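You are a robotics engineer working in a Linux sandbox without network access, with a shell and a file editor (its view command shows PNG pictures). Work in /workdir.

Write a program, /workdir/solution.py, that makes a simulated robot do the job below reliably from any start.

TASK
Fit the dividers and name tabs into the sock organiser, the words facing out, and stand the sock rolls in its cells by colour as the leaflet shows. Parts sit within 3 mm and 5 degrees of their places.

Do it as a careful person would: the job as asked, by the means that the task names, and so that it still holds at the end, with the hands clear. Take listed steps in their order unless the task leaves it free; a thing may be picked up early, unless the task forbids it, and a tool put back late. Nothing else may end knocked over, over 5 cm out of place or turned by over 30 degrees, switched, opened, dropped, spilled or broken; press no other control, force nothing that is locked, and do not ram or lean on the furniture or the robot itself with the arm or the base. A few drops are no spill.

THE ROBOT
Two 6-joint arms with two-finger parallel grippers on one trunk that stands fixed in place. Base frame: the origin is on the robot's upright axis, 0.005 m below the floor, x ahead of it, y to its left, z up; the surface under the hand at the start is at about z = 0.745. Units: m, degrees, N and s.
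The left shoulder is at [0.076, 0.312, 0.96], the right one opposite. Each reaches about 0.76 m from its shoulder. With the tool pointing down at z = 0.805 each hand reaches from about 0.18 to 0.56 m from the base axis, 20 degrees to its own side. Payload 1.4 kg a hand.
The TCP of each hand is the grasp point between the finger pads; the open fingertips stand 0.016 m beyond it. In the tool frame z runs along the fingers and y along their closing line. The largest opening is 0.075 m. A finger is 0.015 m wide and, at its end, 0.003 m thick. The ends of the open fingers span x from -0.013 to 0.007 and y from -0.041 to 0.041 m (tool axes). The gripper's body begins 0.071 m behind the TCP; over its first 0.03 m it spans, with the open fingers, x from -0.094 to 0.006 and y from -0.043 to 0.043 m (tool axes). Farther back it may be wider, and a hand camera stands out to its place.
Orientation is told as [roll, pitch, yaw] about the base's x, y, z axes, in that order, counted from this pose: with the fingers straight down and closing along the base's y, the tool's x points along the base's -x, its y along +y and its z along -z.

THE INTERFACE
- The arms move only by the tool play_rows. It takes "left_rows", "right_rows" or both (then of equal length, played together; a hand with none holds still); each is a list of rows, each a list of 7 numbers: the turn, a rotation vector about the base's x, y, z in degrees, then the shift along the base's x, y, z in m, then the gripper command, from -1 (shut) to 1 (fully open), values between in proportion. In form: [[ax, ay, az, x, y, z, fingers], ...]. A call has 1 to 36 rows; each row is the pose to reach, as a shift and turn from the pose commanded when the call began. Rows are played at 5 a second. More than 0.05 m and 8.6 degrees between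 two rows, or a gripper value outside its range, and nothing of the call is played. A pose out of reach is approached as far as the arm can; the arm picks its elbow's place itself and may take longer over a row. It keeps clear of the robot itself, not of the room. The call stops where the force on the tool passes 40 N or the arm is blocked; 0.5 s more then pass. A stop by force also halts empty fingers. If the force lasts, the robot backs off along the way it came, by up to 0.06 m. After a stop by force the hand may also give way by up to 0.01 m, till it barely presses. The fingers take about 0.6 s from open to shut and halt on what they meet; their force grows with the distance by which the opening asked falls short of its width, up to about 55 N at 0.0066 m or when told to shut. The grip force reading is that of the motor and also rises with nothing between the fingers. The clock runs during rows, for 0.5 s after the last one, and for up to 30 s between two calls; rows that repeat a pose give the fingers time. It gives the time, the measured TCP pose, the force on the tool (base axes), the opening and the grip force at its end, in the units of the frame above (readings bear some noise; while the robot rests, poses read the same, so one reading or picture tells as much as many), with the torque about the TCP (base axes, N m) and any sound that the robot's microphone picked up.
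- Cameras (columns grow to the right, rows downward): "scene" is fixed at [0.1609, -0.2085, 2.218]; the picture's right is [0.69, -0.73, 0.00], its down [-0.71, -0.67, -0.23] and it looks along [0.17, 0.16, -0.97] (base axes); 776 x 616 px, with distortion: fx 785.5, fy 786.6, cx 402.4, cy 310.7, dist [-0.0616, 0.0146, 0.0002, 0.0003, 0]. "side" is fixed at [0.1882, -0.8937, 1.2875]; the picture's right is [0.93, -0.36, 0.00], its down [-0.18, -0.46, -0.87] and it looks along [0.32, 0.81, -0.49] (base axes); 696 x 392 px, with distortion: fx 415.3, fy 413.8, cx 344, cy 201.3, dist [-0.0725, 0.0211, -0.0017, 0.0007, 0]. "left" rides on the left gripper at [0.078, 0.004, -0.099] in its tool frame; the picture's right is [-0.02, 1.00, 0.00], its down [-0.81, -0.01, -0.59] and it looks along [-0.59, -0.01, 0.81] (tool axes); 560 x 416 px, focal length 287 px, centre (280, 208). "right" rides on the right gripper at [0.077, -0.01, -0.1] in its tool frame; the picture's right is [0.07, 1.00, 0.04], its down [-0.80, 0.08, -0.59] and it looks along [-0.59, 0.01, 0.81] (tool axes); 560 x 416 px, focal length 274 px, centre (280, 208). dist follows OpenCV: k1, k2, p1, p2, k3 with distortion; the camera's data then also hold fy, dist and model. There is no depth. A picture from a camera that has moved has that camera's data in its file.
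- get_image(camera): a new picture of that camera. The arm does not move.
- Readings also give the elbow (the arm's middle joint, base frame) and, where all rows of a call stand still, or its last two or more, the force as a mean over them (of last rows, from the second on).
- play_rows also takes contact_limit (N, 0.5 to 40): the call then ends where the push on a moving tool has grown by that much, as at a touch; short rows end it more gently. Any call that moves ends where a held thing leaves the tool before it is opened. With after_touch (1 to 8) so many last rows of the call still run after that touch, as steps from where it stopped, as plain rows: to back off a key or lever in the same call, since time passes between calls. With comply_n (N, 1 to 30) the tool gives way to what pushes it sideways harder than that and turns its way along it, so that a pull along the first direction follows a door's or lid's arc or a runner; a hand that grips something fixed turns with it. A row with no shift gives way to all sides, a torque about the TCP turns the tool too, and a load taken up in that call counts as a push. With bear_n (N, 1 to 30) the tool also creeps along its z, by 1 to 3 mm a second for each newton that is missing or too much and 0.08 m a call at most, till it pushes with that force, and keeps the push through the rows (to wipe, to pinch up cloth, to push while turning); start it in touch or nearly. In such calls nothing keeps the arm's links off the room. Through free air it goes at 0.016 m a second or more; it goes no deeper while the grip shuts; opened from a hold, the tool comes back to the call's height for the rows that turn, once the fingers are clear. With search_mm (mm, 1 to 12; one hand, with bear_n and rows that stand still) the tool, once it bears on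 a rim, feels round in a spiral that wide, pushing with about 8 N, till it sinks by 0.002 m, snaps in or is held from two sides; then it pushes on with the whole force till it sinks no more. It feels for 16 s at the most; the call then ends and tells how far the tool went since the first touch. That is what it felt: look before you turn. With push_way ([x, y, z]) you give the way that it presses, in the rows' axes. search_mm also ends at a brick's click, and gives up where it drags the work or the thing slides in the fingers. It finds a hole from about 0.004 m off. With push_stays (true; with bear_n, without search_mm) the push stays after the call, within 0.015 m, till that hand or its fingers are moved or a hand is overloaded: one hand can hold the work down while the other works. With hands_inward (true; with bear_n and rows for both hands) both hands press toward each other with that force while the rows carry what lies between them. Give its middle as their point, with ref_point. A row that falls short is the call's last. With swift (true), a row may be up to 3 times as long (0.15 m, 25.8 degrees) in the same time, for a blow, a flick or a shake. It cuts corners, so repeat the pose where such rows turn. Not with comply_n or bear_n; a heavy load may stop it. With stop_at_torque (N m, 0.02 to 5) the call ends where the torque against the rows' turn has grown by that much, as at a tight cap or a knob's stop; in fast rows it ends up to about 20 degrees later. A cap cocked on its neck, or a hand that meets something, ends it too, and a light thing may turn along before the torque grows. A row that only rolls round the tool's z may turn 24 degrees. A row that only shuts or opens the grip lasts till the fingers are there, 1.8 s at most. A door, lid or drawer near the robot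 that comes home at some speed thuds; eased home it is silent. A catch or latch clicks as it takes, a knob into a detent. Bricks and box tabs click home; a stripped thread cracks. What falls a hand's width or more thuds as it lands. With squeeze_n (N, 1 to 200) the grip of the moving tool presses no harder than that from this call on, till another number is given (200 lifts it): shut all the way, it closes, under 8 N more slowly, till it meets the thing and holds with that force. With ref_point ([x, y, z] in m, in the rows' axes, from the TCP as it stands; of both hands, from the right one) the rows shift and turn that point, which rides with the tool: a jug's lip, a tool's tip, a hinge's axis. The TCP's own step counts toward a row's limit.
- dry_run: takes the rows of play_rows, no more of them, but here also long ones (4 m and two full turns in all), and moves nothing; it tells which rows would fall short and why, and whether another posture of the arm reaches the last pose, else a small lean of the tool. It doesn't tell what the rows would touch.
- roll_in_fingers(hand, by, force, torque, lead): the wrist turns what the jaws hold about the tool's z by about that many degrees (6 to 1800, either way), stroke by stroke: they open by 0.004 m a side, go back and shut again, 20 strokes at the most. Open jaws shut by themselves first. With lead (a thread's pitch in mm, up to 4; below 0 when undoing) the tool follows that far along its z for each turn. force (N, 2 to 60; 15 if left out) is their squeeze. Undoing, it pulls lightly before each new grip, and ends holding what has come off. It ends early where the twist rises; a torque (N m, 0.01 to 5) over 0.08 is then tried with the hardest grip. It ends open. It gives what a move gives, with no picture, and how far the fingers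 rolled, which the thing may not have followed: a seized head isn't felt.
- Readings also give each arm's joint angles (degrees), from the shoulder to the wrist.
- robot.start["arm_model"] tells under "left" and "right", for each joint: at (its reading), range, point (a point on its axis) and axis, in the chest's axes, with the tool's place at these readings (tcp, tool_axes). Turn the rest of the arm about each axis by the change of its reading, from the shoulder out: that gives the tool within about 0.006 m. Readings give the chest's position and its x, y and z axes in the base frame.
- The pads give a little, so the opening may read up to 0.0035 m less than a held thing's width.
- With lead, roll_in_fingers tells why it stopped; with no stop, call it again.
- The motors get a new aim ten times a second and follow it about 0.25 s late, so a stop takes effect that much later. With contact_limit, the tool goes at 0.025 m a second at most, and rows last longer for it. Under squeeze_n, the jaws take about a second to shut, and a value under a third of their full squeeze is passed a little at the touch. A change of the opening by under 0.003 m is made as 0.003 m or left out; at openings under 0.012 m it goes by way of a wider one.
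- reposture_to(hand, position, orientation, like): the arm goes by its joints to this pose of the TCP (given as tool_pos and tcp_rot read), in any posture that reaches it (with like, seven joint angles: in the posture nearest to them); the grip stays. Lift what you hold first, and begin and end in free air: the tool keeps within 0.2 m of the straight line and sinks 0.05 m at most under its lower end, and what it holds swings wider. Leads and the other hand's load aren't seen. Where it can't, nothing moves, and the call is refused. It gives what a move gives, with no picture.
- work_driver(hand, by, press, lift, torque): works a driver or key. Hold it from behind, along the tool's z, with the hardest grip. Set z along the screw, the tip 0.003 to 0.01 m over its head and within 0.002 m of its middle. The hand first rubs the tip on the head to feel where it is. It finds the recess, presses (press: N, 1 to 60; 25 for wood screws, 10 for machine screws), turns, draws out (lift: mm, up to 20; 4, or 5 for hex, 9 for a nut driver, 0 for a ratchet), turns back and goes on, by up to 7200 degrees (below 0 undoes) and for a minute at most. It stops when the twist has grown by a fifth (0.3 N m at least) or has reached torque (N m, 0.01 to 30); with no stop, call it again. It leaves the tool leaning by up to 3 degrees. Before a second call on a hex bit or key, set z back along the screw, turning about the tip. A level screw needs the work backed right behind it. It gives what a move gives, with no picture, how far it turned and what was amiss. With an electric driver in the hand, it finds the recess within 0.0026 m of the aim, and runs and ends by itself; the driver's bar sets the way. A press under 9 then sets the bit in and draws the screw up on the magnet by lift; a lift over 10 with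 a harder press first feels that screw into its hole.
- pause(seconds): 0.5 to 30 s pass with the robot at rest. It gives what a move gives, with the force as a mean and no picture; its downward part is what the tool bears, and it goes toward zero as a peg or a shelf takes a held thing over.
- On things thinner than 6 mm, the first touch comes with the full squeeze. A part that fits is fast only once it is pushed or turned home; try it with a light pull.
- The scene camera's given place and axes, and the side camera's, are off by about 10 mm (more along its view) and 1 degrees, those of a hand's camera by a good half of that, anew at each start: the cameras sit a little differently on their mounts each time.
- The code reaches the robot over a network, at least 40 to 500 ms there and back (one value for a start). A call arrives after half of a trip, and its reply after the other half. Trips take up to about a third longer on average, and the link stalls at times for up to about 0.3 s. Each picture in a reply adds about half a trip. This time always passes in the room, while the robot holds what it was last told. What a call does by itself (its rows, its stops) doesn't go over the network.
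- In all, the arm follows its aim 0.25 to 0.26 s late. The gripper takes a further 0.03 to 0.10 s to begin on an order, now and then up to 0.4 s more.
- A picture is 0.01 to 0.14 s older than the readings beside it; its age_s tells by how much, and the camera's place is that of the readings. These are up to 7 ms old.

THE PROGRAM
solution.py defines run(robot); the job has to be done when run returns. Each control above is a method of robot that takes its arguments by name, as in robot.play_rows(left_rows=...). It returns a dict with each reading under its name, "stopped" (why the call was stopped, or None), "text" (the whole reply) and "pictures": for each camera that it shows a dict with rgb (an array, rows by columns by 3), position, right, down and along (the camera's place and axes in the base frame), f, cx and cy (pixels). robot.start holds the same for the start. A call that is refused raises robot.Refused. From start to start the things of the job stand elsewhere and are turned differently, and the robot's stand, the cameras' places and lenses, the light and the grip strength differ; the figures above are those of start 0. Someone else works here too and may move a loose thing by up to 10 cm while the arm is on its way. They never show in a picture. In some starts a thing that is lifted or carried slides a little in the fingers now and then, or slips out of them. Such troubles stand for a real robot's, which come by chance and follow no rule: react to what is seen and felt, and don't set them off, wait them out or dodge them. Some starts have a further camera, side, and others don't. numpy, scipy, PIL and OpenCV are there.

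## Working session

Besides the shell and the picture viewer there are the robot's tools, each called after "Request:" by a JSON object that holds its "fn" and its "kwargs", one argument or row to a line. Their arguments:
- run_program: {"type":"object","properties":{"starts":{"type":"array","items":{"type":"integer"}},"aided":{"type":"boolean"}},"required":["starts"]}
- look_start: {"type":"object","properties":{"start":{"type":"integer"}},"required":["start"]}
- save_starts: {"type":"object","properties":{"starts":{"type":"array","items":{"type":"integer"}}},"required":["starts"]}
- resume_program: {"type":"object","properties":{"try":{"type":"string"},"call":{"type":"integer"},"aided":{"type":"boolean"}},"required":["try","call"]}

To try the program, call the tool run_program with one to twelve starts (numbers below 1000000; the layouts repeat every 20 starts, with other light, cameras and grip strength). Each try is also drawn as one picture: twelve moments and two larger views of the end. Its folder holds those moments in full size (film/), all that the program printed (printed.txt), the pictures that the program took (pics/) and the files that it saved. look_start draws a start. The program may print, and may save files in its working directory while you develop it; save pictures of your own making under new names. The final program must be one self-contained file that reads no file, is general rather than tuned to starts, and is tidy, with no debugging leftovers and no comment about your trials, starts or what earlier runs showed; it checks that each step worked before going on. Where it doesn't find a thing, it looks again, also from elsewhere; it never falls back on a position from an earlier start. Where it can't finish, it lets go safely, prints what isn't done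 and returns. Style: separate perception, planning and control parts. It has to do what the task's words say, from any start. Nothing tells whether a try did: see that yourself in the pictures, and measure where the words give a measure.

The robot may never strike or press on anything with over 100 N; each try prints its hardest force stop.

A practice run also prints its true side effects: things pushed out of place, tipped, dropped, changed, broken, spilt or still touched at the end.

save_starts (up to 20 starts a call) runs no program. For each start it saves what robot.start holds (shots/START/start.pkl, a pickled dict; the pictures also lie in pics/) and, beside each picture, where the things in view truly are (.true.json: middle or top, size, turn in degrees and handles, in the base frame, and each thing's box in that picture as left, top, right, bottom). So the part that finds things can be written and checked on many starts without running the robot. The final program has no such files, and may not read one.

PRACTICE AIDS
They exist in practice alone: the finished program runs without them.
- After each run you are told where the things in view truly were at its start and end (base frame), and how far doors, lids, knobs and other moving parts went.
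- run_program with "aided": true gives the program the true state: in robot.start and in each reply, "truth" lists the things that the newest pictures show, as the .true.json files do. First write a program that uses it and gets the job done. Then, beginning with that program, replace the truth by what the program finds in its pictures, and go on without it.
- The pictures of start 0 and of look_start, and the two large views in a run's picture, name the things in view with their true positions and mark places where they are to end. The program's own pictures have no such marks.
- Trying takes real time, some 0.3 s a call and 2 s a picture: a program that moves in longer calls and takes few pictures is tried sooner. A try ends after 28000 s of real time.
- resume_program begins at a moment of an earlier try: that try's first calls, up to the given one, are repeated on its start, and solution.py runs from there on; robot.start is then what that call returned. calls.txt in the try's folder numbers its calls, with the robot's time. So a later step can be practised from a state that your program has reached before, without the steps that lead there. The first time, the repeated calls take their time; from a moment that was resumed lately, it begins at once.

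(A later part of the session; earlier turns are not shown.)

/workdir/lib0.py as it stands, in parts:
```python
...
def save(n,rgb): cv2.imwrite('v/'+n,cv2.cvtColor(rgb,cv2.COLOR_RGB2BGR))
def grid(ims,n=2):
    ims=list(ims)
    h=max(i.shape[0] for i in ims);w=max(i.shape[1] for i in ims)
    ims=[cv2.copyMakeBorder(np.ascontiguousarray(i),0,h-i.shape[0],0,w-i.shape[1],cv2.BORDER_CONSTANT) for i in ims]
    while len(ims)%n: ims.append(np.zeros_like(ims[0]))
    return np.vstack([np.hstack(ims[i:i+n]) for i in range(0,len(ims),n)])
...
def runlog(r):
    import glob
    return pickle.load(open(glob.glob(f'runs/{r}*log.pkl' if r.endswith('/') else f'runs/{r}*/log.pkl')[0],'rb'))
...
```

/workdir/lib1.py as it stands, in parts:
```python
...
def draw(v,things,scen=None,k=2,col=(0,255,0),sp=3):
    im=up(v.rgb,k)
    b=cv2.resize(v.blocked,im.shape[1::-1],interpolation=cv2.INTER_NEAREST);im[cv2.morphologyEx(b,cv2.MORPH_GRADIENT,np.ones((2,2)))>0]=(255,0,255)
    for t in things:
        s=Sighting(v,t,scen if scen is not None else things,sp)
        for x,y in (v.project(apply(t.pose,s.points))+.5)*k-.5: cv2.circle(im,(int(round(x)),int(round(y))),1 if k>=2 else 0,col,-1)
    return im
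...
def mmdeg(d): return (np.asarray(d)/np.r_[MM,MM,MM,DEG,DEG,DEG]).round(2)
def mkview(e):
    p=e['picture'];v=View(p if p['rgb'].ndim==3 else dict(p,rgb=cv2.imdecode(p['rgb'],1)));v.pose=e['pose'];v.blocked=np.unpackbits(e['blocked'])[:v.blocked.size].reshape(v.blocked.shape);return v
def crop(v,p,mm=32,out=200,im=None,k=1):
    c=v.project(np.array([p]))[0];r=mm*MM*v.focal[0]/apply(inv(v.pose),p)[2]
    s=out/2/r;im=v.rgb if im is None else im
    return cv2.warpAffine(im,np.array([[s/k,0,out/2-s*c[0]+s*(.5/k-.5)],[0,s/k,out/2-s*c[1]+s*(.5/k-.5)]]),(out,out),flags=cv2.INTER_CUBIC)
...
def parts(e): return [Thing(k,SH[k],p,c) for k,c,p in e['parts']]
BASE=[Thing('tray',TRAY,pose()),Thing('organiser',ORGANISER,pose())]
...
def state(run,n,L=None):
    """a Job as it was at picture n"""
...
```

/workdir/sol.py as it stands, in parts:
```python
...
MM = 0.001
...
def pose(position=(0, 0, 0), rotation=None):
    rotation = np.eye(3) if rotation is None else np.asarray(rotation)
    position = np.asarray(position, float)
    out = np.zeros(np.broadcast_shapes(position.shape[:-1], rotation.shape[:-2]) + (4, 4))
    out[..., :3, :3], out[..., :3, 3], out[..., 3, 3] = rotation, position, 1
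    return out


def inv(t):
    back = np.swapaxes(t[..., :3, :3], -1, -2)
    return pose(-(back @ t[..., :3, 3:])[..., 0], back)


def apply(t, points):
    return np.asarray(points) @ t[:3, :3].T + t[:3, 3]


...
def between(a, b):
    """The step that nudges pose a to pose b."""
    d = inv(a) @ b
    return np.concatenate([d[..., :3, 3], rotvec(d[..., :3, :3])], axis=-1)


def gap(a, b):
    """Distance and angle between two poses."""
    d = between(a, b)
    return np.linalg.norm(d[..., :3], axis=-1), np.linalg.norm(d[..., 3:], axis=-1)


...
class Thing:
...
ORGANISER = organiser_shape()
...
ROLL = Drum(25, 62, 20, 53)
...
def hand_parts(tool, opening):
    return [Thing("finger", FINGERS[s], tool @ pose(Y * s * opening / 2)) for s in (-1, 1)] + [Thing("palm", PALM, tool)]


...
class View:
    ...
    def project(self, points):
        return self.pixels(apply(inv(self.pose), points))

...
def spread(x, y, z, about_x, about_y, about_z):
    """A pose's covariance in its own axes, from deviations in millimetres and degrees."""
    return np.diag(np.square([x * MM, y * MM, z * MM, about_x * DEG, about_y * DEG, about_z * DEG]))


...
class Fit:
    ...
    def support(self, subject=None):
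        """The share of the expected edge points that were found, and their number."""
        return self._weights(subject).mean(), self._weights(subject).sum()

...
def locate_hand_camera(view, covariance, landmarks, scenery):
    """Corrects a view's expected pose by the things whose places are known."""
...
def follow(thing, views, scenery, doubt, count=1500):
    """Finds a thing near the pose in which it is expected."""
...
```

```bash
cd /workdir && cat src/i_plan.py && cat lib1.py zoom.py t52.py
```

```text
# =============================================================================
# Planning: grips, and moves that bring a part to its place
# =============================================================================

def pinches(shape, closing, angles, spots, ahead=6, fee=0):
    """Tool poses, widths and weaknesses of grips that close along one axis of a part, with some spots ahead of the TCP."""
    forward = -Z if closing[2] == 0 else Y
    turns = np.c_[np.cross(closing, forward), closing, forward] @ rot(np.multiply.outer(angles, Y) * DEG)
    grips = (pose(spots[:, None] * MM, turns) @ pose(-ahead * MM * Z)).reshape(-1, 4, 4)
    width, skin, holds = np.ptp(shape.corners @ closing), shape.skin(0.002), []
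    for side in (-1, 1):
        flat = carried(inv(grips), skin[skin @ closing * side > width / 2 - 0.3 * MM])[..., ::2] / MM
        touched = np.all((flat > (-8, -12)) & (flat < (5.5, 14.5)), axis=-1, keepdims=True)
        count = touched.sum(axis=1, keepdims=True) + 1e-9
        scatter = ((flat - (flat * touched).sum(axis=1, keepdims=True) / count) ** 2 * touched / count).sum(axis=(1, 2))
        holds.append(np.sqrt(scatter) + 1e-3)
    hold = np.min(holds, axis=0)
    weakness = fee + (4 / hold) ** 2 + (np.linalg.norm(grips[:, :3, 3], axis=1) / 0.06) ** 2
    return grips[hold > 2.4], np.full(len(grips), width)[hold > 2.4], weakness[hold > 2.4]


class Handling:
    """How one kind of part may be held and set down.

    twins: the turns that leave it looking the same; rests: the rotations in which it lies still on a flat top;
    lift: how far it has to rise to be free; releases: the heights and leans from which it may be let go, with their costs;
    makeshifts: further ones, for where those won't do.
    A grip across the part's narrowest way lines it up best, so the others cost more for its last move.
    """

    def __init__(self, families, twins, rests, lift, releases, makeshifts, squeeze):
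        self.grips, self.widths, self.weakness = map(np.concatenate, zip(*families))
        self.twins, self.rests, self.lift, self.squeeze = pose(rotation=twins), rests, lift, squeeze
        self.releases, self.makeshifts = releases, makeshifts
        self.last_fees = 12.0 * (self.widths > self.widths.min() + MM)


@functools.cache
def handling(shape):
    def falls(*heights):
        return [(height * MM, 0.0, height / 2.5 if shape is ROLL else (height / 8) ** 2) for height in heights]

    def leans(*options):
        return [(height * MM, side * lean * DEG, fee) for height, lean, fee in options for side in (-1, 1)]

    upright = np.eye(3)[None]
    if shape is ROLL:
        angles = np.r_[-90:-69:10, -65:-29:5, -20:41:10]
        return Handling([pinches(ROLL, Y, angles, lattice([0], [0], [25, 22, 18, 8]))], spun(rot([0 * X, np.pi * X]), 10),
                        np.concatenate([upright, spun(rot(X * np.pi / 2), 45, 180)]), 0.072, falls(0, 3), falls(6, 9, 13, 18), 20)
    if shape is TAB:
        angles = np.r_[-180:-60:15, -60:-30:5, -30:30:15, 30:60:5, 60:180:15]
        by_ends = [pinches(TAB, s * X, angles, lattice([0], [-4, -2, -0.7, 0.7, 2, 4], [2, 5, 7, 9]), 16) for s in (-1, 1)]
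        by_ridge = [pinches(TAB, s * X, np.arange(-45, 46, 5), lattice([0], [-2, 2], [10.5, 11.5, 12.5, 13.5]), 16, 2) for s in (-1, 1)]
        by_faces = [pinches(TAB, s * Y, np.arange(0, 360, 10), lattice([-9, 0, 9], [0], [6])) for s in (-1, 1)]
        return Handling(by_ends + by_ridge + by_faces, upright, spun(rot([X * np.pi / 2, -X * np.pi / 2]), 45), 0.045,
                        falls(0, 3, 6, 9), falls(11, 13) + leans((0, 4, 1), (4, 7, 2.5), (7, 10, 4)), 25)
    return Handling([pinches(shape, Y, np.arange(-60, 41, 10), lattice(np.arange(-80, 81, 10), [0], [8, 14]))], spun(upright, 180),
                    upright[:0], 0.052, falls(0) + leans((28, 4, 5), (28, 7, 6.5)), falls(5, 10, 15), 200)


@dataclass
class Stance:
    """Where a tool takes or leaves a part, how wide its fingers are there, and the free pose above."""
    cost: float
    tool: np.ndarray
    opening: float
    hover: np.ndarray


@dataclass
class Move:
    arm: object
    grip: np.ndarray
    width: float
    take: Stance
    leave: Stance
    place: np.ndarray


def stances(space, ways, grips, widths, place, releases=((0.0, 0.0, 0.0),), twins=None):
    """The best stance for each grip of a part at a place, as one stance of arrays; impossible ones cost infinitely."""
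    heights, leans, fees = np.transpose(releases)[:, :, None, None, None]
    tools = shifted(place @ pose(rotation=rot(X * leans)), heights * Z) @ (ways.twins if twins is None else twins)[:, None] @ grips
    closing = tools[..., :3, 1]
    hovers = shifted(tools, unit(Z - closing[..., 2:] * closing) * (ways.lift - heights))
    costs = fees[..., 0] + 0.5 * (1 + tools[..., 2, 2]) + 3 * closing[..., 2] ** 2
    costs[(tools[..., 2, 2] > -0.3) | (abs(closing[..., 2]) > 0.72)] = np.inf
    openings = np.broadcast_to(widths, costs.shape).copy()

    def joint_room(some):
        q, room = space.calibration.joints(np.array([tools[some], hovers[some]]))
        return np.where((np.abs(q[0] - q[1]).max(axis=1) < 40 * DEG) & space.is_easy(q[0]), room.min(axis=0), -1)

    def open_fingers(some):
        choices = np.minimum(openings[some] + 2 * MM * np.array([[10], [7], [4.5], [3]]), WIDEST)
        lane = np.array([tools[some], 0.7 * tools[some] + 0.3 * hovers[some]])
        slack = np.array([np.minimum(space.finger_clearance(lane, wide).min(axis=0), (wide - openings[some]) / 2) for wide in choices])
        openings[some] = choices[slack.argmax(axis=0), np.arange(slack.shape[1])]
        return slack.max(axis=0)

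    demands = [(joint_room, Space.LEAST_ROOM, 4 * DEG),
               (lambda some: space.body_clearance(tools[some]), MM, 2 * MM),
               (lambda some: space.body_clearance(shifted(hovers[some], 6 * MM * Z)), 3 * MM, 2 * MM),
               (lambda some: space.finger_clearance(tools[some], openings[some]), MM, 1.5 * MM),
               (open_fingers, MM, 3 * MM)]
    for measure, least, ample in demands:
        left = np.argwhere(np.isfinite(costs))
        for first in range(0, len(left), 300):
            batch = tuple(left[first:first + 300].T)
            leeway = measure(batch)
            costs[batch] += np.where(leeway > least, (ample / np.maximum(leeway, least)) ** 2, np.inf)
    best = costs.reshape(-1, len(grips)).argmin(axis=0), np.arange(len(grips))
    return Stance(*(values.reshape((-1, len(grips)) + values.shape[3:])[best] for values in (costs, tools, openings, hovers)))


def one_of(many, index):
    return Stance(many.cost[index], many.tool[index], many.opening[index], many.hover[index])


def spare_places(shape, ground, count=6):
    """Free poses in which a part can wait: on the tray's posts or in its racks, and on some well spread, roomy spots."""
    places, skin = holders(shape), shape.skin(0.006)
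    bare = Ground([Thing("tray", TRAY, pose())])
    places = [place for place in places if np.all(ground.height(apply(place, skin * 1.2)) == bare.height(apply(place, skin * 1.2)))]
    spots = lattice(np.arange(-0.13, 0.131, 0.005), np.arange(-0.39, 0.391, 0.005), [0.0])
    room, apart = ground.clearance(spots, -MM) - np.linalg.norm(shape.corners[:, :2], axis=1).max(), np.full(len(spots), 0.2)
    for _ in range(count):
        best = np.argmax(np.minimum(room, 0.028) * apart * (1 - abs(spots[:, 1]) - spots[:, 0]))
        apart = np.minimum(apart, np.linalg.norm(spots - spots[best], axis=1))
        for turn in handling(shape).rests:
            place = pose(spots[best] - (shape.corners @ turn[2]).min() * Z, turn)
            if ground.clearance(apply(place, skin), -MM).min() > 6 * MM:
                places.append(place)
    return places


def alike(a, b):
    """How much (0 to 1) two poses of a tool resemble each other."""
    distance, angle = gap(a, b)
    return 1 / (1 + (distance / 0.015) ** 2 + (angle / 0.3) ** 2)


class Planner:
    """Finds the next move that brings a part toward its place, by way of spare places if one grip won't do."""

    PER_MOVE = 3.0

    def __init__(self, part, spaces):
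        self.part, self.spaces, self.ways = part, spaces, handling(part.shape)
        self.ground, self.shunned = next(iter(spaces.values())).ground, []
        self.weakness = np.array([self.ways.weakness + self._fouls(space) for space in spaces.values()])
        self.takes = self._stances(part.pose)
        self.effort = (self._costs(self.takes) + self.weakness).min()

    def _fouls(self, space):
        points = carried(self.ways.grips, body_points(space.calibration.seat))
        gaps = self.part.shape.distance(points.reshape(-1, 3), 0.02).reshape(points.shape[:2])
        return np.where(gaps.min(axis=1) > 0.01, 0, np.inf)

    def _stances(self, place, *releases):
        of_arms = [stances(space, self.ways, self.ways.grips, self.ways.widths, place, *releases) for space in self.spaces.values()]
        for many, tool in itertools.product(of_arms, self.shunned):
            many.cost += 1.5 * alike(tool, many.tool)
        return of_arms

    @staticmethod
    def _costs(of_arms):
        return np.array([many.cost for many in of_arms])

    def shun(self, moves):
        """Makes the grips and places dearer that are like those of some moves which failed."""
        for move in moves:
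            self.shunned.append(move.leave.tool)
            self.weakness[list(self.spaces).index(move.arm)] += alike(move.grip, self.ways.grips)

    def _best_move(self, places, leaves, onward):
        totals = (self._costs(self.takes) + self.weakness + np.array([self._costs(many) for many in leaves])
                  + np.reshape(onward, (-1, 1, 1)))
        place, arm, grip = np.unravel_index(totals.argmin(), totals.shape)
        return totals.min(), Move(list(self.spaces)[arm], self.ways.grips[grip], self.ways.widths[grip],
                                  one_of(self.takes[arm], grip), one_of(leaves[place][arm], grip), places[place])

    def move_aside(self):
        places = spare_places(self.part.shape, self.ground)
        places = [place for place in places if gap(place, self.part.pose)[0] > 0.04]
        if not places:
            return None
        cost, move = self._best_move(places, [self._stances(place) for place in places], np.zeros(len(places)))
        return move if np.isfinite(cost) else None

    def _last_stances(self, goal):
        for releases in (self.ways.releases, self.ways.releases + self.ways.makeshifts):
            of_arms = self._stances(goal, releases)
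            for many in of_arms:
                many.cost += self.ways.last_fees
            if (self._costs(of_arms) + self.weakness).min() < 2 * self.PER_MOVE:
                break
        return of_arms

    def move_to(self, goal):
        places, leaves = [goal], [self._last_stances(goal)]
        cost, move = self._best_move(places, leaves, [0])
        floor = self.effort + (self._costs(leaves[0]) + self.weakness).min()
        if cost > floor + self.PER_MOVE:
            for place in spare_places(self.part.shape, self.ground):
                places.append(place)
                leaves.append(self._stances(place, self.ways.releases[:None if place[2, 2] > 0.9 else 1]))
            costs = np.array([self._costs(many) for many in leaves])
            onward = np.r_[0, np.full(len(places) - 1, np.inf)]
            for _ in range(2):
                in_hand = (costs + onward[:, None, None]).min(axis=0) + self.weakness + self.PER_MOVE
                onward = np.minimum(onward, (costs + in_hand).min(axis=(1, 2)))
            cost, move = self._best_move(places, leaves, onward)
        log("plan", self.part, round(cost, 2), "floor", round(floor, 2), move.arm, (self.part.pose[:3, 3] / MM).round(), (move.place[:3, 3] / MM).round(), "costs", np.array([move.take.cost, move.leave.cost]), "open", np.array([move.take.opening, move.leave.opening]) / MM, "tilt", np.arccos(-np.array([move.take.tool[2, 2], move.leave.tool[2, 2]]).clip(-1, 1)) // DEG, "drop", round((move.leave.tool @ inv(move.grip) - move.place)[2, 3] / MM))
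        return move if np.isfinite(cost) else None


from lib0 import *
from sol import *
import time
def draw(v,things,scen=None,k=2,col=(0,255,0),sp=3):
    im=up(v.rgb,k)
    b=cv2.resize(v.blocked,im.shape[1::-1],interpolation=cv2.INTER_NEAREST);im[cv2.morphologyEx(b,cv2.MORPH_GRADIENT,np.ones((2,2)))>0]=(255,0,255)
    for t in things:
        s=Sighting(v,t,scen if scen is not None else things,sp)
        for x,y in (v.project(apply(t.pose,s.points))+.5)*k-.5: cv2.circle(im,(int(round(x)),int(round(y))),1 if k>=2 else 0,col,-1)
    return im
def true_world(i):
    o,R=org(i);W=pose(o,R)
    th=[Thing('tray',TRAY,pose()),Thing('organiser',ORGANISER,pose())]
    for t in truth(i):
        if 'div' in t['name']: th.append(Thing(t['name'],SHORT_DIVIDER if 'short' in t['name'] else LONG_DIVIDER,inv(W)@level(*t['centre'],t['yaw']*DEG)))
    return W,th
def mmdeg(d): return (np.asarray(d)/np.r_[MM,MM,MM,DEG,DEG,DEG]).round(2)
def mkview(e):
    p=e['picture'];v=View(p if p['rgb'].ndim==3 else dict(p,rgb=cv2.imdecode(p['rgb'],1)));v.pose=e['pose'];v.blocked=np.unpackbits(e['blocked'])[:v.blocked.size].reshape(v.blocked.shape);return v
def crop(v,p,mm=32,out=200,im=None,k=1):
    c=v.project(np.array([p]))[0];r=mm*MM*v.focal[0]/apply(inv(v.pose),p)[2]
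    s=out/2/r;im=v.rgb if im is None else im
    return cv2.warpAffine(im,np.array([[s/k,0,out/2-s*c[0]+s*(.5/k-.5)],[0,s/k,out/2-s*c[1]+s*(.5/k-.5)]]),(out,out),flags=cv2.INTER_CUBIC)
def cropdraw(v,p,things,scen,mm=32,out=200,col=(255,0,255)):
    im=crop(v,p,mm,out);c=v.project(np.array([p]))[0];s=out/2/(mm*MM*v.focal[0]/apply(inv(v.pose),p)[2])
    for t in things:
        S=Sighting(v,t,scen,2)
        for x,y in (v.project(apply(t.pose,S.points))-c)*s+out/2: cv2.circle(im,(int(round(x)),int(round(y))),1 if out>=260 else 0,col,-1)
    return im
def ideal(i):
    s=st(i);W,th=true_world(i);cal={}
    for side in('left','right'):
        c=Calibration(Kinematics(s,side),inv(W),inv(rd(s,side))@View(s['pictures'][side]).told);cal[side]=c
    return W,th,cal
def tilt(T): return round(float(np.arccos(np.clip(-T[2,2],-1,1))/DEG))
SH={'short divider':SHORT_DIVIDER,'long divider':LONG_DIVIDER,'name tab':TAB,'sock roll':ROLL}
def parts(e): return [Thing(k,SH[k],p,c) for k,c,p in e['parts']]
BASE=[Thing('tray',TRAY,pose()),Thing('organiser',ORGANISER,pose())]
class FakeRobot:
    class Refused(Exception): pass
    def __init__(s,i): s.start=st(i if os.path.exists(f'shots/{i}') else i%20)
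def state(run,n,L=None):
    """a Job as it was at picture n"""
    import sol
    L=L or runlog(run+'/');i=int(run.split('start')[1]);job=Job(FakeRobot(i));sc=job.scene;e=L[n]
    sc.organiser.pose=e['org']
    free=list(sc.parts)
    for k,c,p in e['parts']:
        t=[t for t in free if (t.kind,t.colour)==(k,c)][0];free.remove(t);t.pose=p;t.found=True
    W,th,cal=ideal(i if os.path.exists(f'shots/{i}') else i%20)
    for arm in job.crew.arms:
        c=arm.calibration=cal[arm.side];arm.q=job.crew.parking(arm)
        for x in L[:n+1]:
            if x.get('side')==arm.side:
                c.first_foot,c.first_seat=x.get('first',(c.first_foot,c.first_seat));arm.q=arm.aim=x['q'];arm.play=x['play'];arm.reply=dict(arm.reply,**{arm.side+'_width':x['opening']})
                if x['share']>.38 and x['count']>40: c.pictures.append((x['q'],x['play'],x['pose'],np.linalg.inv(x['cov']+c.SCATTER)))
        c._solve();c._solve()
    return job
# zoom.py RUN mm out n[:x,y,z | :side] ...   crop around the tool of a side (default: the picture's own) or a point; parts of the NEXT entry are drawn with suffix +
from lib1 import *
import sys
L=runlog(sys.argv[1]+'/');mm=float(sys.argv[2]);out=int(sys.argv[3]);ims=[];at=None
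for a in sys.argv[4:]:
    n,_,w=a.partition(':');d=n.count('+');n=int(n.strip('+'));e=L[n];v=mkview(e);at=w or at or e['side']
    p=np.array(eval(at))*MM if ',' in at else apply([x for x in L[:n+1] if x.get('side')==at][-1]['tool'],(0,0,.012))
    P=parts(L[n+d-1]) if d else [];B=[BASE[0],Thing('o',ORGANISER,e['org'])]
    im=cropdraw(v,p,P,B+P,mm,out);cv2.putText(im,a[:8],(3,14),0,.5,(255,255,0));ims.append(im)
save('a.png',grid(ims,min(len(ims),1400//out)))
from lib1 import *
import sys
for r in sys.argv[1:]:
    L=runlog(r+'/');job=state(r,min(160,len(L)-1),L)
    for a in job.crew.arms:
        c=a.calibration;q,play,seen,w=map(np.array,zip(*c.pictures));m=mmdeg(between(c._cameras(q,play)[0],seen));E=[e for e in L[:160] if e.get('side')==a.side]
        print(r[9:],a.side[0],len(q),'seat',mmdeg(c.values[c.SEAT]).round(1),'zero',(c.values[c.ZERO]/DEG).round(1),'rms',m.std(0),'grain %.1f share %.2f'%(np.median([mkview(e).grain for e in E[:10]]),np.mean([e['share'] for e in E])))
```

```bash
cd /workdir && python3 brief.py '019_start120' | head -20 | cut -c1-700; python3 t52.py runs/019_start120 runs/019_start131 runs/019_start123
```

```text
##### 019_start120
  short divider in t147 #47 R c1.0 [-0.0 -249 22]>[67 0.0 30] o25 t50/50 d0; Setback: the short divider has shifted.
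  short divider in t255 #49 R c1.8 [5.0 -248 20]>[67 0.0 30] o25 t40/39 d0; [0.2 2.6 0.1 7.2 0.4 -0.2]
  sho1.1 sho0.3 sho0.7
  long divider in t358 #75 R c1.2 [-4.0 -308 22]>[0.0 34 30] o19 t40/39 d0; !! held up [ 2.3 12.8] 38.58; !! held up [1.1 6.9] 39.23; !! held up [ 2.4 13.1] 38.61; !! held up [ 5.5 13.7] 38.97; !! held up [2.3 9.4] 40.86; !! held up [0.6 9.3] 41.03; !! held up [2.3 6.8] 6.78; slid[1.1 1.1 -6.0]; [-0.6 -0.2 -2.9 -1.1 -0.2 0.1]; Setback: the long divider doesn't go into its place.
  lon0.2
  long divider in t472 #107 R c0.9 [-0.0 -333 22]>[0.0 -34 30] o25 t29/29 d0; !! held up [ 1.2 12.4] 37.99; !! held up [1.4 7.5] 39.34; !! held up [1.3 9.4] 41.15; !! held up [2.3 4.7] 42.86; !! held up [ 2. 14.3] 39.36; !! held up [1.4 9.5] 40.95; slid[4.3 -7.4 1.2]; !! held up [ 0.3 10.9] 10.87; !! held up [ 0.8 11. ] 10.95; !! held up [ 0.6 10.3] 10.29; !! held up [ 0.7 10.8] 10.78; !! held up [ 0.4 11.5] 11.46; !! held up [ 1.3 11. ] 11.00; Setback: the long divider doesn't go into its place.; slid[-3.7 4.1 0.7]; !! held up [0.9 9.9] 9.89; !! held up [ 2.7 13.2] 13.15; !! held up [ 3.3 10.1] 10.12; !! held up [3.6 9.3] 9.26; Setback: the long divider doesn't go into its place.; slid[1.9 
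  lon0.8
  green name tab t666 #156 R c11.1 [-130 -440 9.0]>[-110 -325 7.0] o56 t15/15 d0; slid[0.2 0.5 6.7]; [0.3 -0.4 -1.9 -3.7 -0.7 0.9]
  green name tab t705 #163 R c7.4 [-110 -327 8.0]>[-85 -390 17] o56 t33/59 d9; slid[1.7 -2.1 -4.6]; [1.3 -1.3 -1.8 -14 -0.8 -2.4]
  green name tab t745 #168 R c2.1 [-86 -391 16]>[-136 -67 44] o35 t17/9 d0; !! organiser moved [ 4.05 28.27 -0. 0. 0. -0.12]; Setback: the green name tab can't be set down as it now sits in the fingers.; Setback: the green name tab can't be set down as it now sits in the fingers.; !! gone yellow name tab [ 21. -368. 9.]; !! gone green name tab [-124. -383. 12.]
  green name tab t1053 #220 R c3.6 [-124 -382 12]>[-132 -38 44] o21 t31/20 d0; slid[-2.3 4.2 -0.3]; slid[3.3 -11 -17]; slid[1.4 6.1 18]; [0.9 0.9 0.4 -0.4 1.0 -1.9]; Setback: the green name tab can't be set down as it now sits in the fingers.
  green name tab t1111 #233 R c5.6 [-123 -384 12]>[-132 -38 44] o21 t31/10 d0; !! organiser moved [-1.17 -0.13 -0. -0. -0. 0.08]; [0.8 1.6 0.5 0.1 -0.2 0.2]; Setback: the green name tab can't be set down as it now sits in the fingers.
  green name tab t1139 #249 R c7.5 [-122 -384 12]>[-133 -39 44] o21 t34/30 d0; !! organiser moved [-1.18 0.02 -0. -0. -0. 0.02]; !! organiser moved [ 2.98 0.13 -0. 0. 0. -0.03]; slid[3.2 -9.0 -15]; [0.9 1.7 1.2 -0.7 3.1 -5.3]; Setback: the green name tab can't be set down as it now sits in the fingers.
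  green name tab t1217 #266 R c8.0 [-119 -384 13]>[-131 -39 44] o21 t39/40 d0; [-2.3 0.0 0.7 0.1 -0.1 0.4]; Setback: the green name tab can't be set down as it now sits in the fingers.
  green name tab t1243 #281 R c9.6 [-119 -382 13]>[-85 -390 17] o56 t20/15 d3; slid[4.2 -3.4 -2.4]; !! held up [ 0.5 11.5] 11.48; slid[-3.6 -0.5 5.0]; !! held up [ 0.9 11. ] 10.98; !! held up [ 0.4 11.3] 11.29; !! held up [ 0.4 11.1] 11.13; !! held up [ 0.9 10.9] 10.91; !! organiser moved [-2.84 -0.28 -0. 0. -0. -0.07]; !! held up [ 0.5 11.2] 11.23; !! held up [ 0.7 11. ] 10.98; !! held up [ 0.2 10.9] 10.88; !! held up [ 0.1 10.8] 10.83; !! held up [ 0.4 10.8] 10.78; !! held up [ 0.2 10.7] 10.73; !! held up [ 0.3 11. ] 11.04; Setback: the green name tab doesn't go into its place.; !! held up [ 0.4 10.6] 10.55; !! held up [ 0.7 10.6] 10.60; !! held up [ 0.4 10.6] 10.57; !! held up [ 0.7 10.5]
  green name tab t1542 #423 R c14.9 [-118 -381 11]>[-110 -325 7.0] o56 t15/15 d0; !! organiser moved [-1.19 0.13 -0. 0. -0. -0.06]; [-0.5 0.2 -0.3 2.2 0.6 -0.6]
  green name tab t1805 #435 R c10.6 [-111 -325 7.0]>[0.0 -390 17] o56 t32/55 d6; slid[-2.7 0.7 8.1]; !! held up [2.4 8.9] 8.91; !! held up [3.9 9.4] 9.35; !! held up [3.9 9.2] 9.20; !! held up [3. 9.4] 9.40; !! held up [2.9 9.1] 9.05; !! held up [2.5 9. ] 8.96; slid[3.1 -2.2 -6.5]; [-0.5 0.9 -1.2 -1.0 0.4 -1.8]; Setback: the green name tab doesn't go into its place.
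  green name tab t1851 #459 R c12.0 [-112 -327 6.0]>[-85 -390 17] o56 t33/55 d6; slid[-2.3 0.5 7.9]; !! held up [2.4 6.1] 6.07; !! held up [3.9 6.9] 6.92; [-3.0 -8.0 -8.1 1.2 -17 7.6]
  green name tab t1851 #471 R c12.0 [-93 -387 9.0]>[85 -390 17] o56 t34/29 d3; Setback: the green name tab has shifted.Exception ignored on flushing sys.stdout:
BrokenPipeError: [Errno 32] Broken pipe
Traceback (most recent call last):
  File "/workdir/t52.py", line 4, in <module>
    L=runlog(r+'/');job=state(r,min(160,len(L)-1),L)
  File "/workdir/lib0.py", line 21, in runlog
    return pickle.load(open(glob.glob(f'runs/{r}*log.pkl' if r.endswith('/') else f'runs/{r}*/log.pkl')[0],'rb'))
                            ~~~~~~~~~~~~~~~~~~~~~~~~~~~~~~~~~~~~~~~~~~~~~~~~~~~~~~~~~~~~~~~~~~~~~~~~~~~^^^
IndexError: list index out of range
```

```bash
cd /workdir && awk '/^== long divider/{c++} c==1' runs/019_start120/printed.txt | grep -v stage | head -48 | cut -c1-190; python3 t52.py 019_start120 019_start131 019_start123
```

```text
== long divider in the left grooves t 358.1 113.71 cpu 97
plan long divider 1.24 floor 1.3 right hand [  -4. -308.   22.] [ 0. 34. 30.] costs [0.33 0.29] open [19. 25.] tilt [40. 39.] drop 0
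      look 75 right 0.55 562 [  0.58 539.63   0.29  22.24] [-1.23 -0.07  0.23  0.11 -0.17  0.06]
      track 0 4.9 0.66 [  0.66 158.03] [-0.71  0.17  0.04  0.01  0.08 -0.03]
      track 1 6.2 0.82 [  0.82 185.77] [2.71 2.28 0.17 5.41 0.76 0.06]
   settle 2 [ 0.5 -0.1] [0.9 0.2 2. ]
   settle 0 [0.3 0.3] [0.9 0.2 2. ]
   shut 0.0039 54.8 [1.7 0.7]
      look 76 right 0.59 445 [  0.68  78.05   0.57 367.  ] [ 0.79  0.2  -0.76 -0.06  0.23  0.07]
      look 77 left 0.51 338 [  0.57 172.01   0.45 165.78] [-0.18 -0.22 -0.33  0.02 -0.11 -0.01]
      track 0 3.5 0.47 [  0.53 109.     0.41  96.34] [ 3.62  0.13 -0.15  0.31 -3.08 -0.04]
      track 1 3.5 0.5 [  0.52 107.42   0.48 114.6 ] [ 5.41  0.14 -1.35  0.36 -3.1  -0.05]
      track 2 2.5 0.5 [  0.53 109.16   0.48 115.19] [ 5.37  0.14 -1.3   0.38 -3.11 -0.07]
   load True [-3.84 -1.29  1.04 -0.1   3.1   0.11] 0.0039
   leave [ 0.29 11.7  25.   -0.  ]
   settle 5 [ 0.8 -0.2] [ 0.8 -0.   1.6]
      look 78 right 0.6 474 [  0.69  79.82   0.59 394.44] [0.04 0.29 0.13 0.01 0.12 0.1 ]
      look 79 left 0.52 338 [  0.59 166.92   0.46 170.72] [-0.17 -0.08 -0.27  0.03 -0.07 -0.01]
      track 0 4.2 0.49 [  0.54 111.13   0.44 102.85] [ 1.32 -1.04 -0.52  0.28 -0.07 -0.04]
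      track 1 3.6 0.5 [  0.53 109.96   0.47 111.06] [ 1.67 -1.05 -0.88  0.28 -0.12 -0.03]
      track 2 2.6 0.51 [  0.54 111.12   0.48 111.72] [ 1.67 -1.1  -0.89  0.27 -0.09  0.01]
   load True [-1.1   0.78  0.55 -0.14  0.04  0.03] 0.0039
   leave [ 0.29  1.54 25.    0.  ]
   settle 0 [ 0.6 -0.4] [ 0.8 -0.   1.6]
!! held up [ 2.3 12.8] 38.580149036041746
      look 80 right 0.59 454 [  0.67  79.3    0.57 374.75] [ 0.17 -0.12 -0.33 -0.05  0.17 -0.02]
      look 81 left 0.51 331 [  0.57 166.22   0.47 165.01] [-0.12 -0.06 -0.28  0.03 -0.07 -0.02]
      track 0 4.8 0.51 [  0.53 109.21   0.49 115.01] [-0.68 -0.21  0.16  0.06 -0.36 -0.02]
      track 1 3.8 0.51 [  0.53 108.85   0.49 114.8 ] [-0.76 -0.21  0.15  0.06 -0.39 -0.02]
   load True [ 0.44 -0.29  0.06  0.06  0.38  0.12] 0.0039
   leave [ 0.3   1.24 25.    0.  ]
   settle 1 [0.3 1.8] [ 0.8 -0.1  1.3]
!! held up [1.1 6.9] 39.23028683597214
      look 82 right 0.6 463 [  0.69  84.64   0.58 378.83] [ 0.73 -0.62 -0.86 -0.01  0.19 -0.08]
      look 83 left 0.51 333 [  0.57 166.31   0.46 166.69] [-0.13 -0.11 -0.21  0.02 -0.05 -0.01]
      track 0 4.1 0.49 [  0.51 103.83   0.46 108.69] [ 1.05 -0.45 -0.16  0.22 -0.2   0.1 ]
      track 1 3.2 0.49 [  0.52 105.21   0.46 108.71] [ 1.15 -0.46 -0.13  0.22 -0.17  0.11]
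      track 2 3.2 0.53 [  0.63 124.42   0.44 103.99] [-0.54 -5.34 -0.18 -5.25 -0.3   3.97]
   load True [-2.07 -0.6   0.45 -0.11  0.19  0.06] 0.0039
   leave [ 0.3   2.48 25.    0.  ]
   settle 1 [ 0.8 -0.9] [0.7 0.  1.4]
!! held up [ 2.4 13.1] 38.61538198438405
      look 84 right 0.59 467 [  0.68  86.15   0.58 380.73] [-0.13  0.14 -0.49  0.01  0.07  0.06]
      look 85 left 0.52 340 [  0.59 165.08   0.47 175.37] [ 0.   -0.12 -0.25  0.01 -0.07 -0.  ]
      track 0 4.0 0.48 [  0.52 105.58   0.45 103.83] [-0.86 -0.95  0.34  0.09 -0.16  0.11]
      track 1 3.0 0.48 [  0.51 103.71   0.46 105.35] [-1.01 -0.93  0.25  0.09 -0.24  0.07]
      track 2 2.0 0.48 [  0.51 104.07   0.46 105.36] [-0.99 -1.01  0.22  0.06 -0.24  0.14]
   load True [ 0.72  0.95  0.08 -0.    0.14 -0.12] 0.0039
120 l 62 seat [ 3.7  3.6 -3.8  0.4  0.2  0.1] zero [ 0.   0.3  0.6  1.5 -0.1 -1.3] rms [0.48 0.52 0.38 0.07 0.09 0.07] grain 1.9 share 0.53
120 r 89 seat [-1.5 -0.6 -9.2  0.4 -0.1 -0. ] zero [ 0.  -0.2  0.2 -2.2  1.  -1.9] rms [0.53 0.36 0.32 0.06 0.1  0.06] grain 2.3 share 0.53
131 l 63 seat [-6.8 -6.4 -6.  -0.2 -0.   0.2] zero [ 0.  -0.1 -0.2 -1.3 -2.1  0.8] rms [0.63 0.5  1.35 0.07 0.12 0.11] grain 1.6 share 0.48
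131 r 71 seat [ 0.4  2.4  1.9  0.2 -0.1 -0.2] zero [-0.  -0.3  0.4 -3.1 -1.1  4.5] rms [0.62 0.64 0.8  0.12 0.12 0.11] grain 1.9 share 0.50
123 l 76 seat [  0.   -4.  -10.   -0.2  -0.2  -0.2] zero [-0.   0.3 -0.   1.7 -1.3 -0.5] rms [0.34 0.45 0.51 0.1  0.09 0.08] grain 2.4 share 0.60
123 r 76 seat [ 3.3  1.5  3.2 -0.2  0.5  0.2] zero [-0.   0.6  0.8 -0.8  0.9  1.4] rms [0.33 0.4  0.31 0.08 0.07 0.07] grain 2.0 share 0.58
```

```bash
cd /workdir && cat > t53.py <<'E'
from lib1 import *
import sys
ims=[]
for r,side in [('019_start120','right'),('019_start120','left'),('019_start123','right'),('019_start131','right')]:
    L=runlog(r+'/');job=state(r,160,L);arm=[a for a in job.crew.arms if a.side==side][0]
    E=[e for e in L if e.get('side')==side]
    e=min(E,key=lambda e:abs(e['opening']-0.022))
    v=mkview(e);v.pose=arm.calibration.seat;v.blocked[:]=0
    H=hand_parts(pose(),e['opening'])[:2]
    p=np.array([0,0,.0]);mm=max(28,e['opening']/MM/2+12);out=450
    im=crop(v,p,mm,out);c=v.project(np.array([p]))[0];s=out/2/(mm*MM*v.focal[0]/apply(inv(v.pose),p)[2])
    for h in H:
        for x,y in (v.project(apply(h.pose,h.shape.corners))-c)*s+out/2: cv2.circle(im,(int(round(x)),int(round(y))),2,(255,0,255),-1)
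    cv2.putText(im,r[9:]+side+' %.1f'%(e['opening']/MM),(3,14),0,.5,(255,255,0));ims.append(im)
save('a.png',grid(ims,2))
E
python3 t53.py
```

```text
(no output)
```

View /workdir/v/a.png

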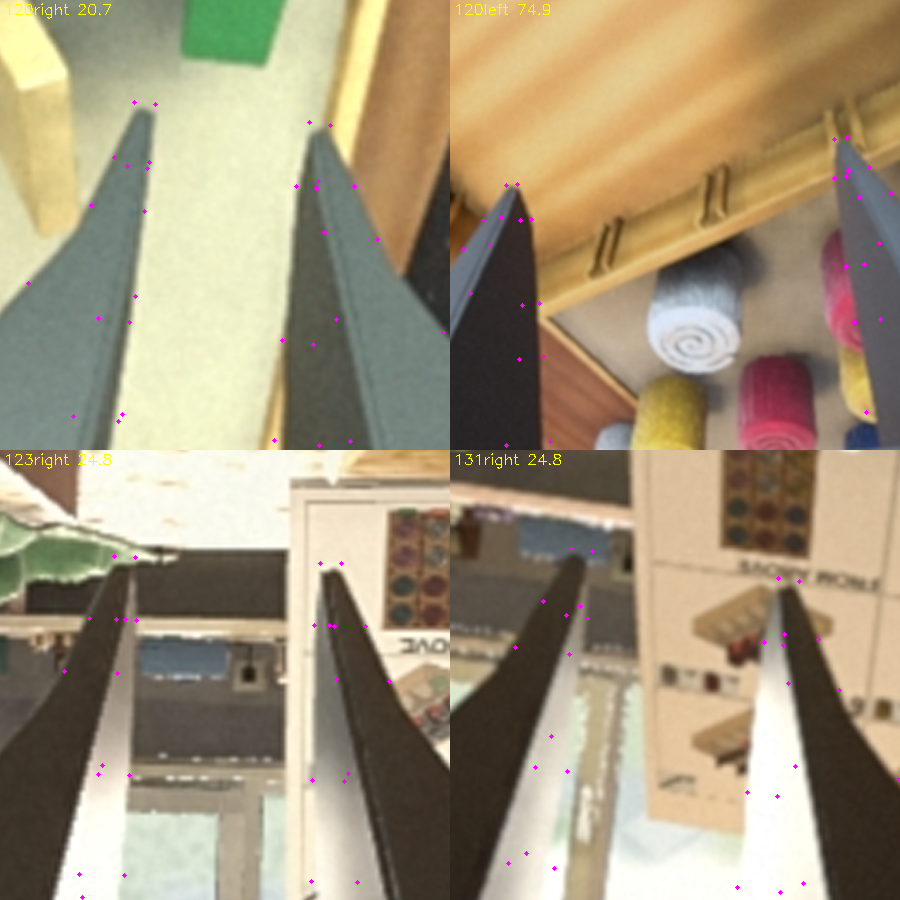

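```bash
cd /workdir && cat > t54.py <<'E'
from lib1 import *
import sys,sol
sol.log=lambda *a:None
r=sys.argv[1];n=int(sys.argv[2]);L=runlog(r+'/');e=L[n];V=[mkview(L[n]),mkview(L[n+1])]
P=parts(L[n+2]);B=[BASE[0],Thing('o',ORGANISER,e['org'])]
t=min(P,key=lambda p:gap(p.pose,e['tool'])[0]);t.pose=e['tool']@inv(L[n+2]['tool'])@t.pose;p0=t.pose
print(t,mmdeg(between(pose(),p0)),'held',(inv(e['tool'])@p0).round(3))
ims=[draw(v,[t]+B,B+P,2) for v in V]
for k in range(3):
  t.pose=p0
  fit=follow(t,V,B+P,spread(5,5,5,7,3,4)*(1+k),30000)
  print([fit.support(v) for v in V],mmdeg(between(p0,t.pose)))
ims+=[draw(v,[t],B+P,2) for v in V]
save('a.png',cv2.resize(grid(ims,2),None,fx=.68,fy=.68,interpolation=cv2.INTER_AREA))
E
python3 t54.py 019_start120 82
```

```text
long divider [-3.2  31.76 78.13 -1.02  0.13 -0.03] held [[-0.81  0.01 -0.59  0.04]
 [ 0.    1.    0.01  0.  ]
 [ 0.59  0.01 -0.81 -0.  ]
 [ 0.    0.    0.    1.  ]]
[(np.float64(0.5164642903691455), np.float64(104.3257866545674)), (np.float64(0.46594493161061207), np.float64(109.03111399688322))] [-0.12  0.05 -0.03  0.02  0.01 -0.01]
[(np.float64(0.5209180625328832), np.float64(105.7463666941753)), (np.float64(0.46497708677669564), np.float64(108.80463830574678))] [-0.14  0.04 -0.05  0.03  0.05 -0.04]
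[(np.float64(0.5166972224292025), np.float64(104.88953615312809)), (np.float64(0.46796077345878623), np.float64(109.50282098935598))] [-0.13  0.04 -0.    0.02  0.   -0.02]
```

View /workdir/v/a.png

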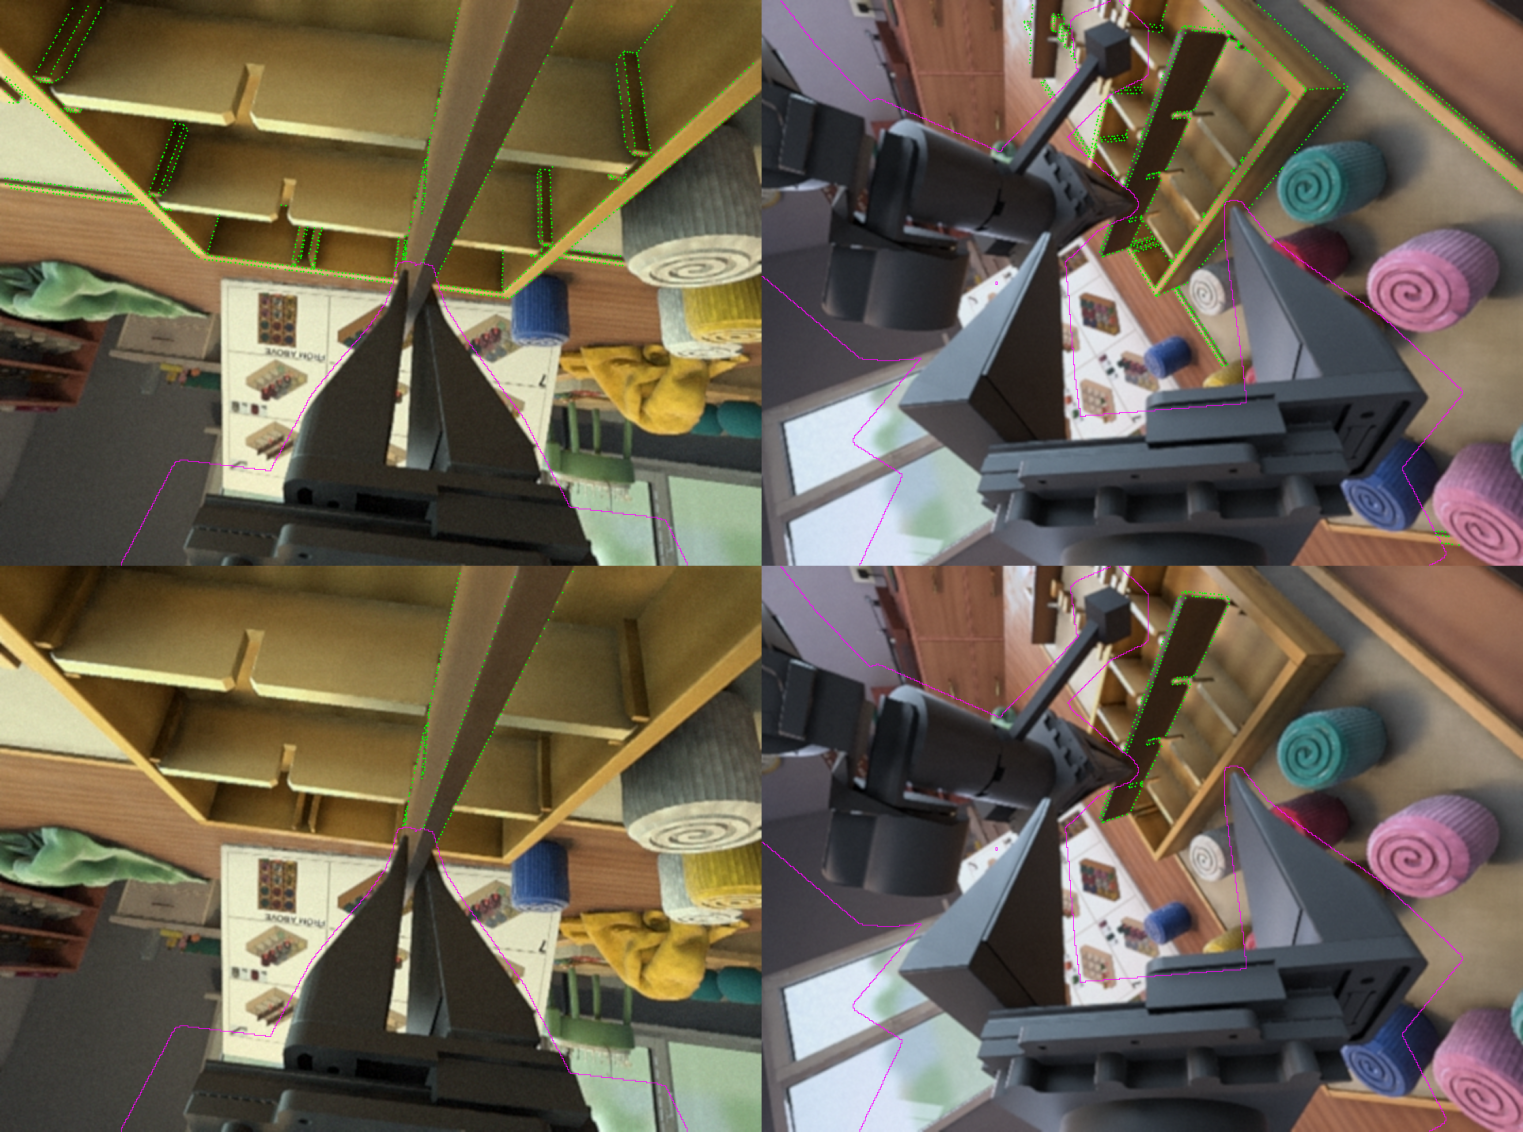

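```bash
cd /workdir && cat > t55.py <<'E'
from lib1 import *
import sys,sol
sol.log=lambda *a:None
r=sys.argv[1];L=runlog(r+'/')
for n in map(int,sys.argv[2:]):
  e=L[n];v=mkview(e);P=parts(e);B=[BASE[0],Thing('o',ORGANISER,e['org'])];p0=v.pose;f0=v.focal.copy();out=[]
  for nm,lm in (('both',B),('org',B[1:])):
    v.pose=p0;cov=spread(3,3,5,.6,.6,.4)
    fit=locate_hand_camera(v,cov,lm,B+P)
    out.append(f"{nm} {np.array([fit.support(t)[0] for t in lm]).round(2)} {mmdeg(between(p0,v.pose)).round(1)}")
  print(n,e['side'],round(e['share'],2),*out)
e=L[int(sys.argv[2])];v=mkview(e);P=parts(e)
im=draw(v,B+[p for p in P if p.shape is not ROLL],B+P,5)
save('a.png',im[:1150,1200:2600])
E
python3 t55.py 019_start120 83 82 10 12 14 16 2 4 6 20 30
```

```text
83 left 0.51 both [0.58 0.46] [ 0.   0.2 -0.1  0.  -0.  -0. ] org [0.5] [-3.3  1.7 -2.   0.1  0.4  0.2]
82 right 0.6 both [0.69 0.58] [-0.1 -0.  -0.  -0.   0.   0. ] org [0.58] [ 0.2 -0.1 -0.  -0.  -0.  -0. ]
10 right 0.42 both [0.38 0.44] [ 0. -0. -0. -0. -0. -0.] org [0.45] [-1.  -1.6 -1.  -0.3  0.1  0. ]Traceback (most recent call last):
  File "/workdir/t55.py", line 11, in <module>
    print(n,e['side'],round(e['share'],2),*out)
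            ~^^^^^^^^
KeyError: 'side'
```

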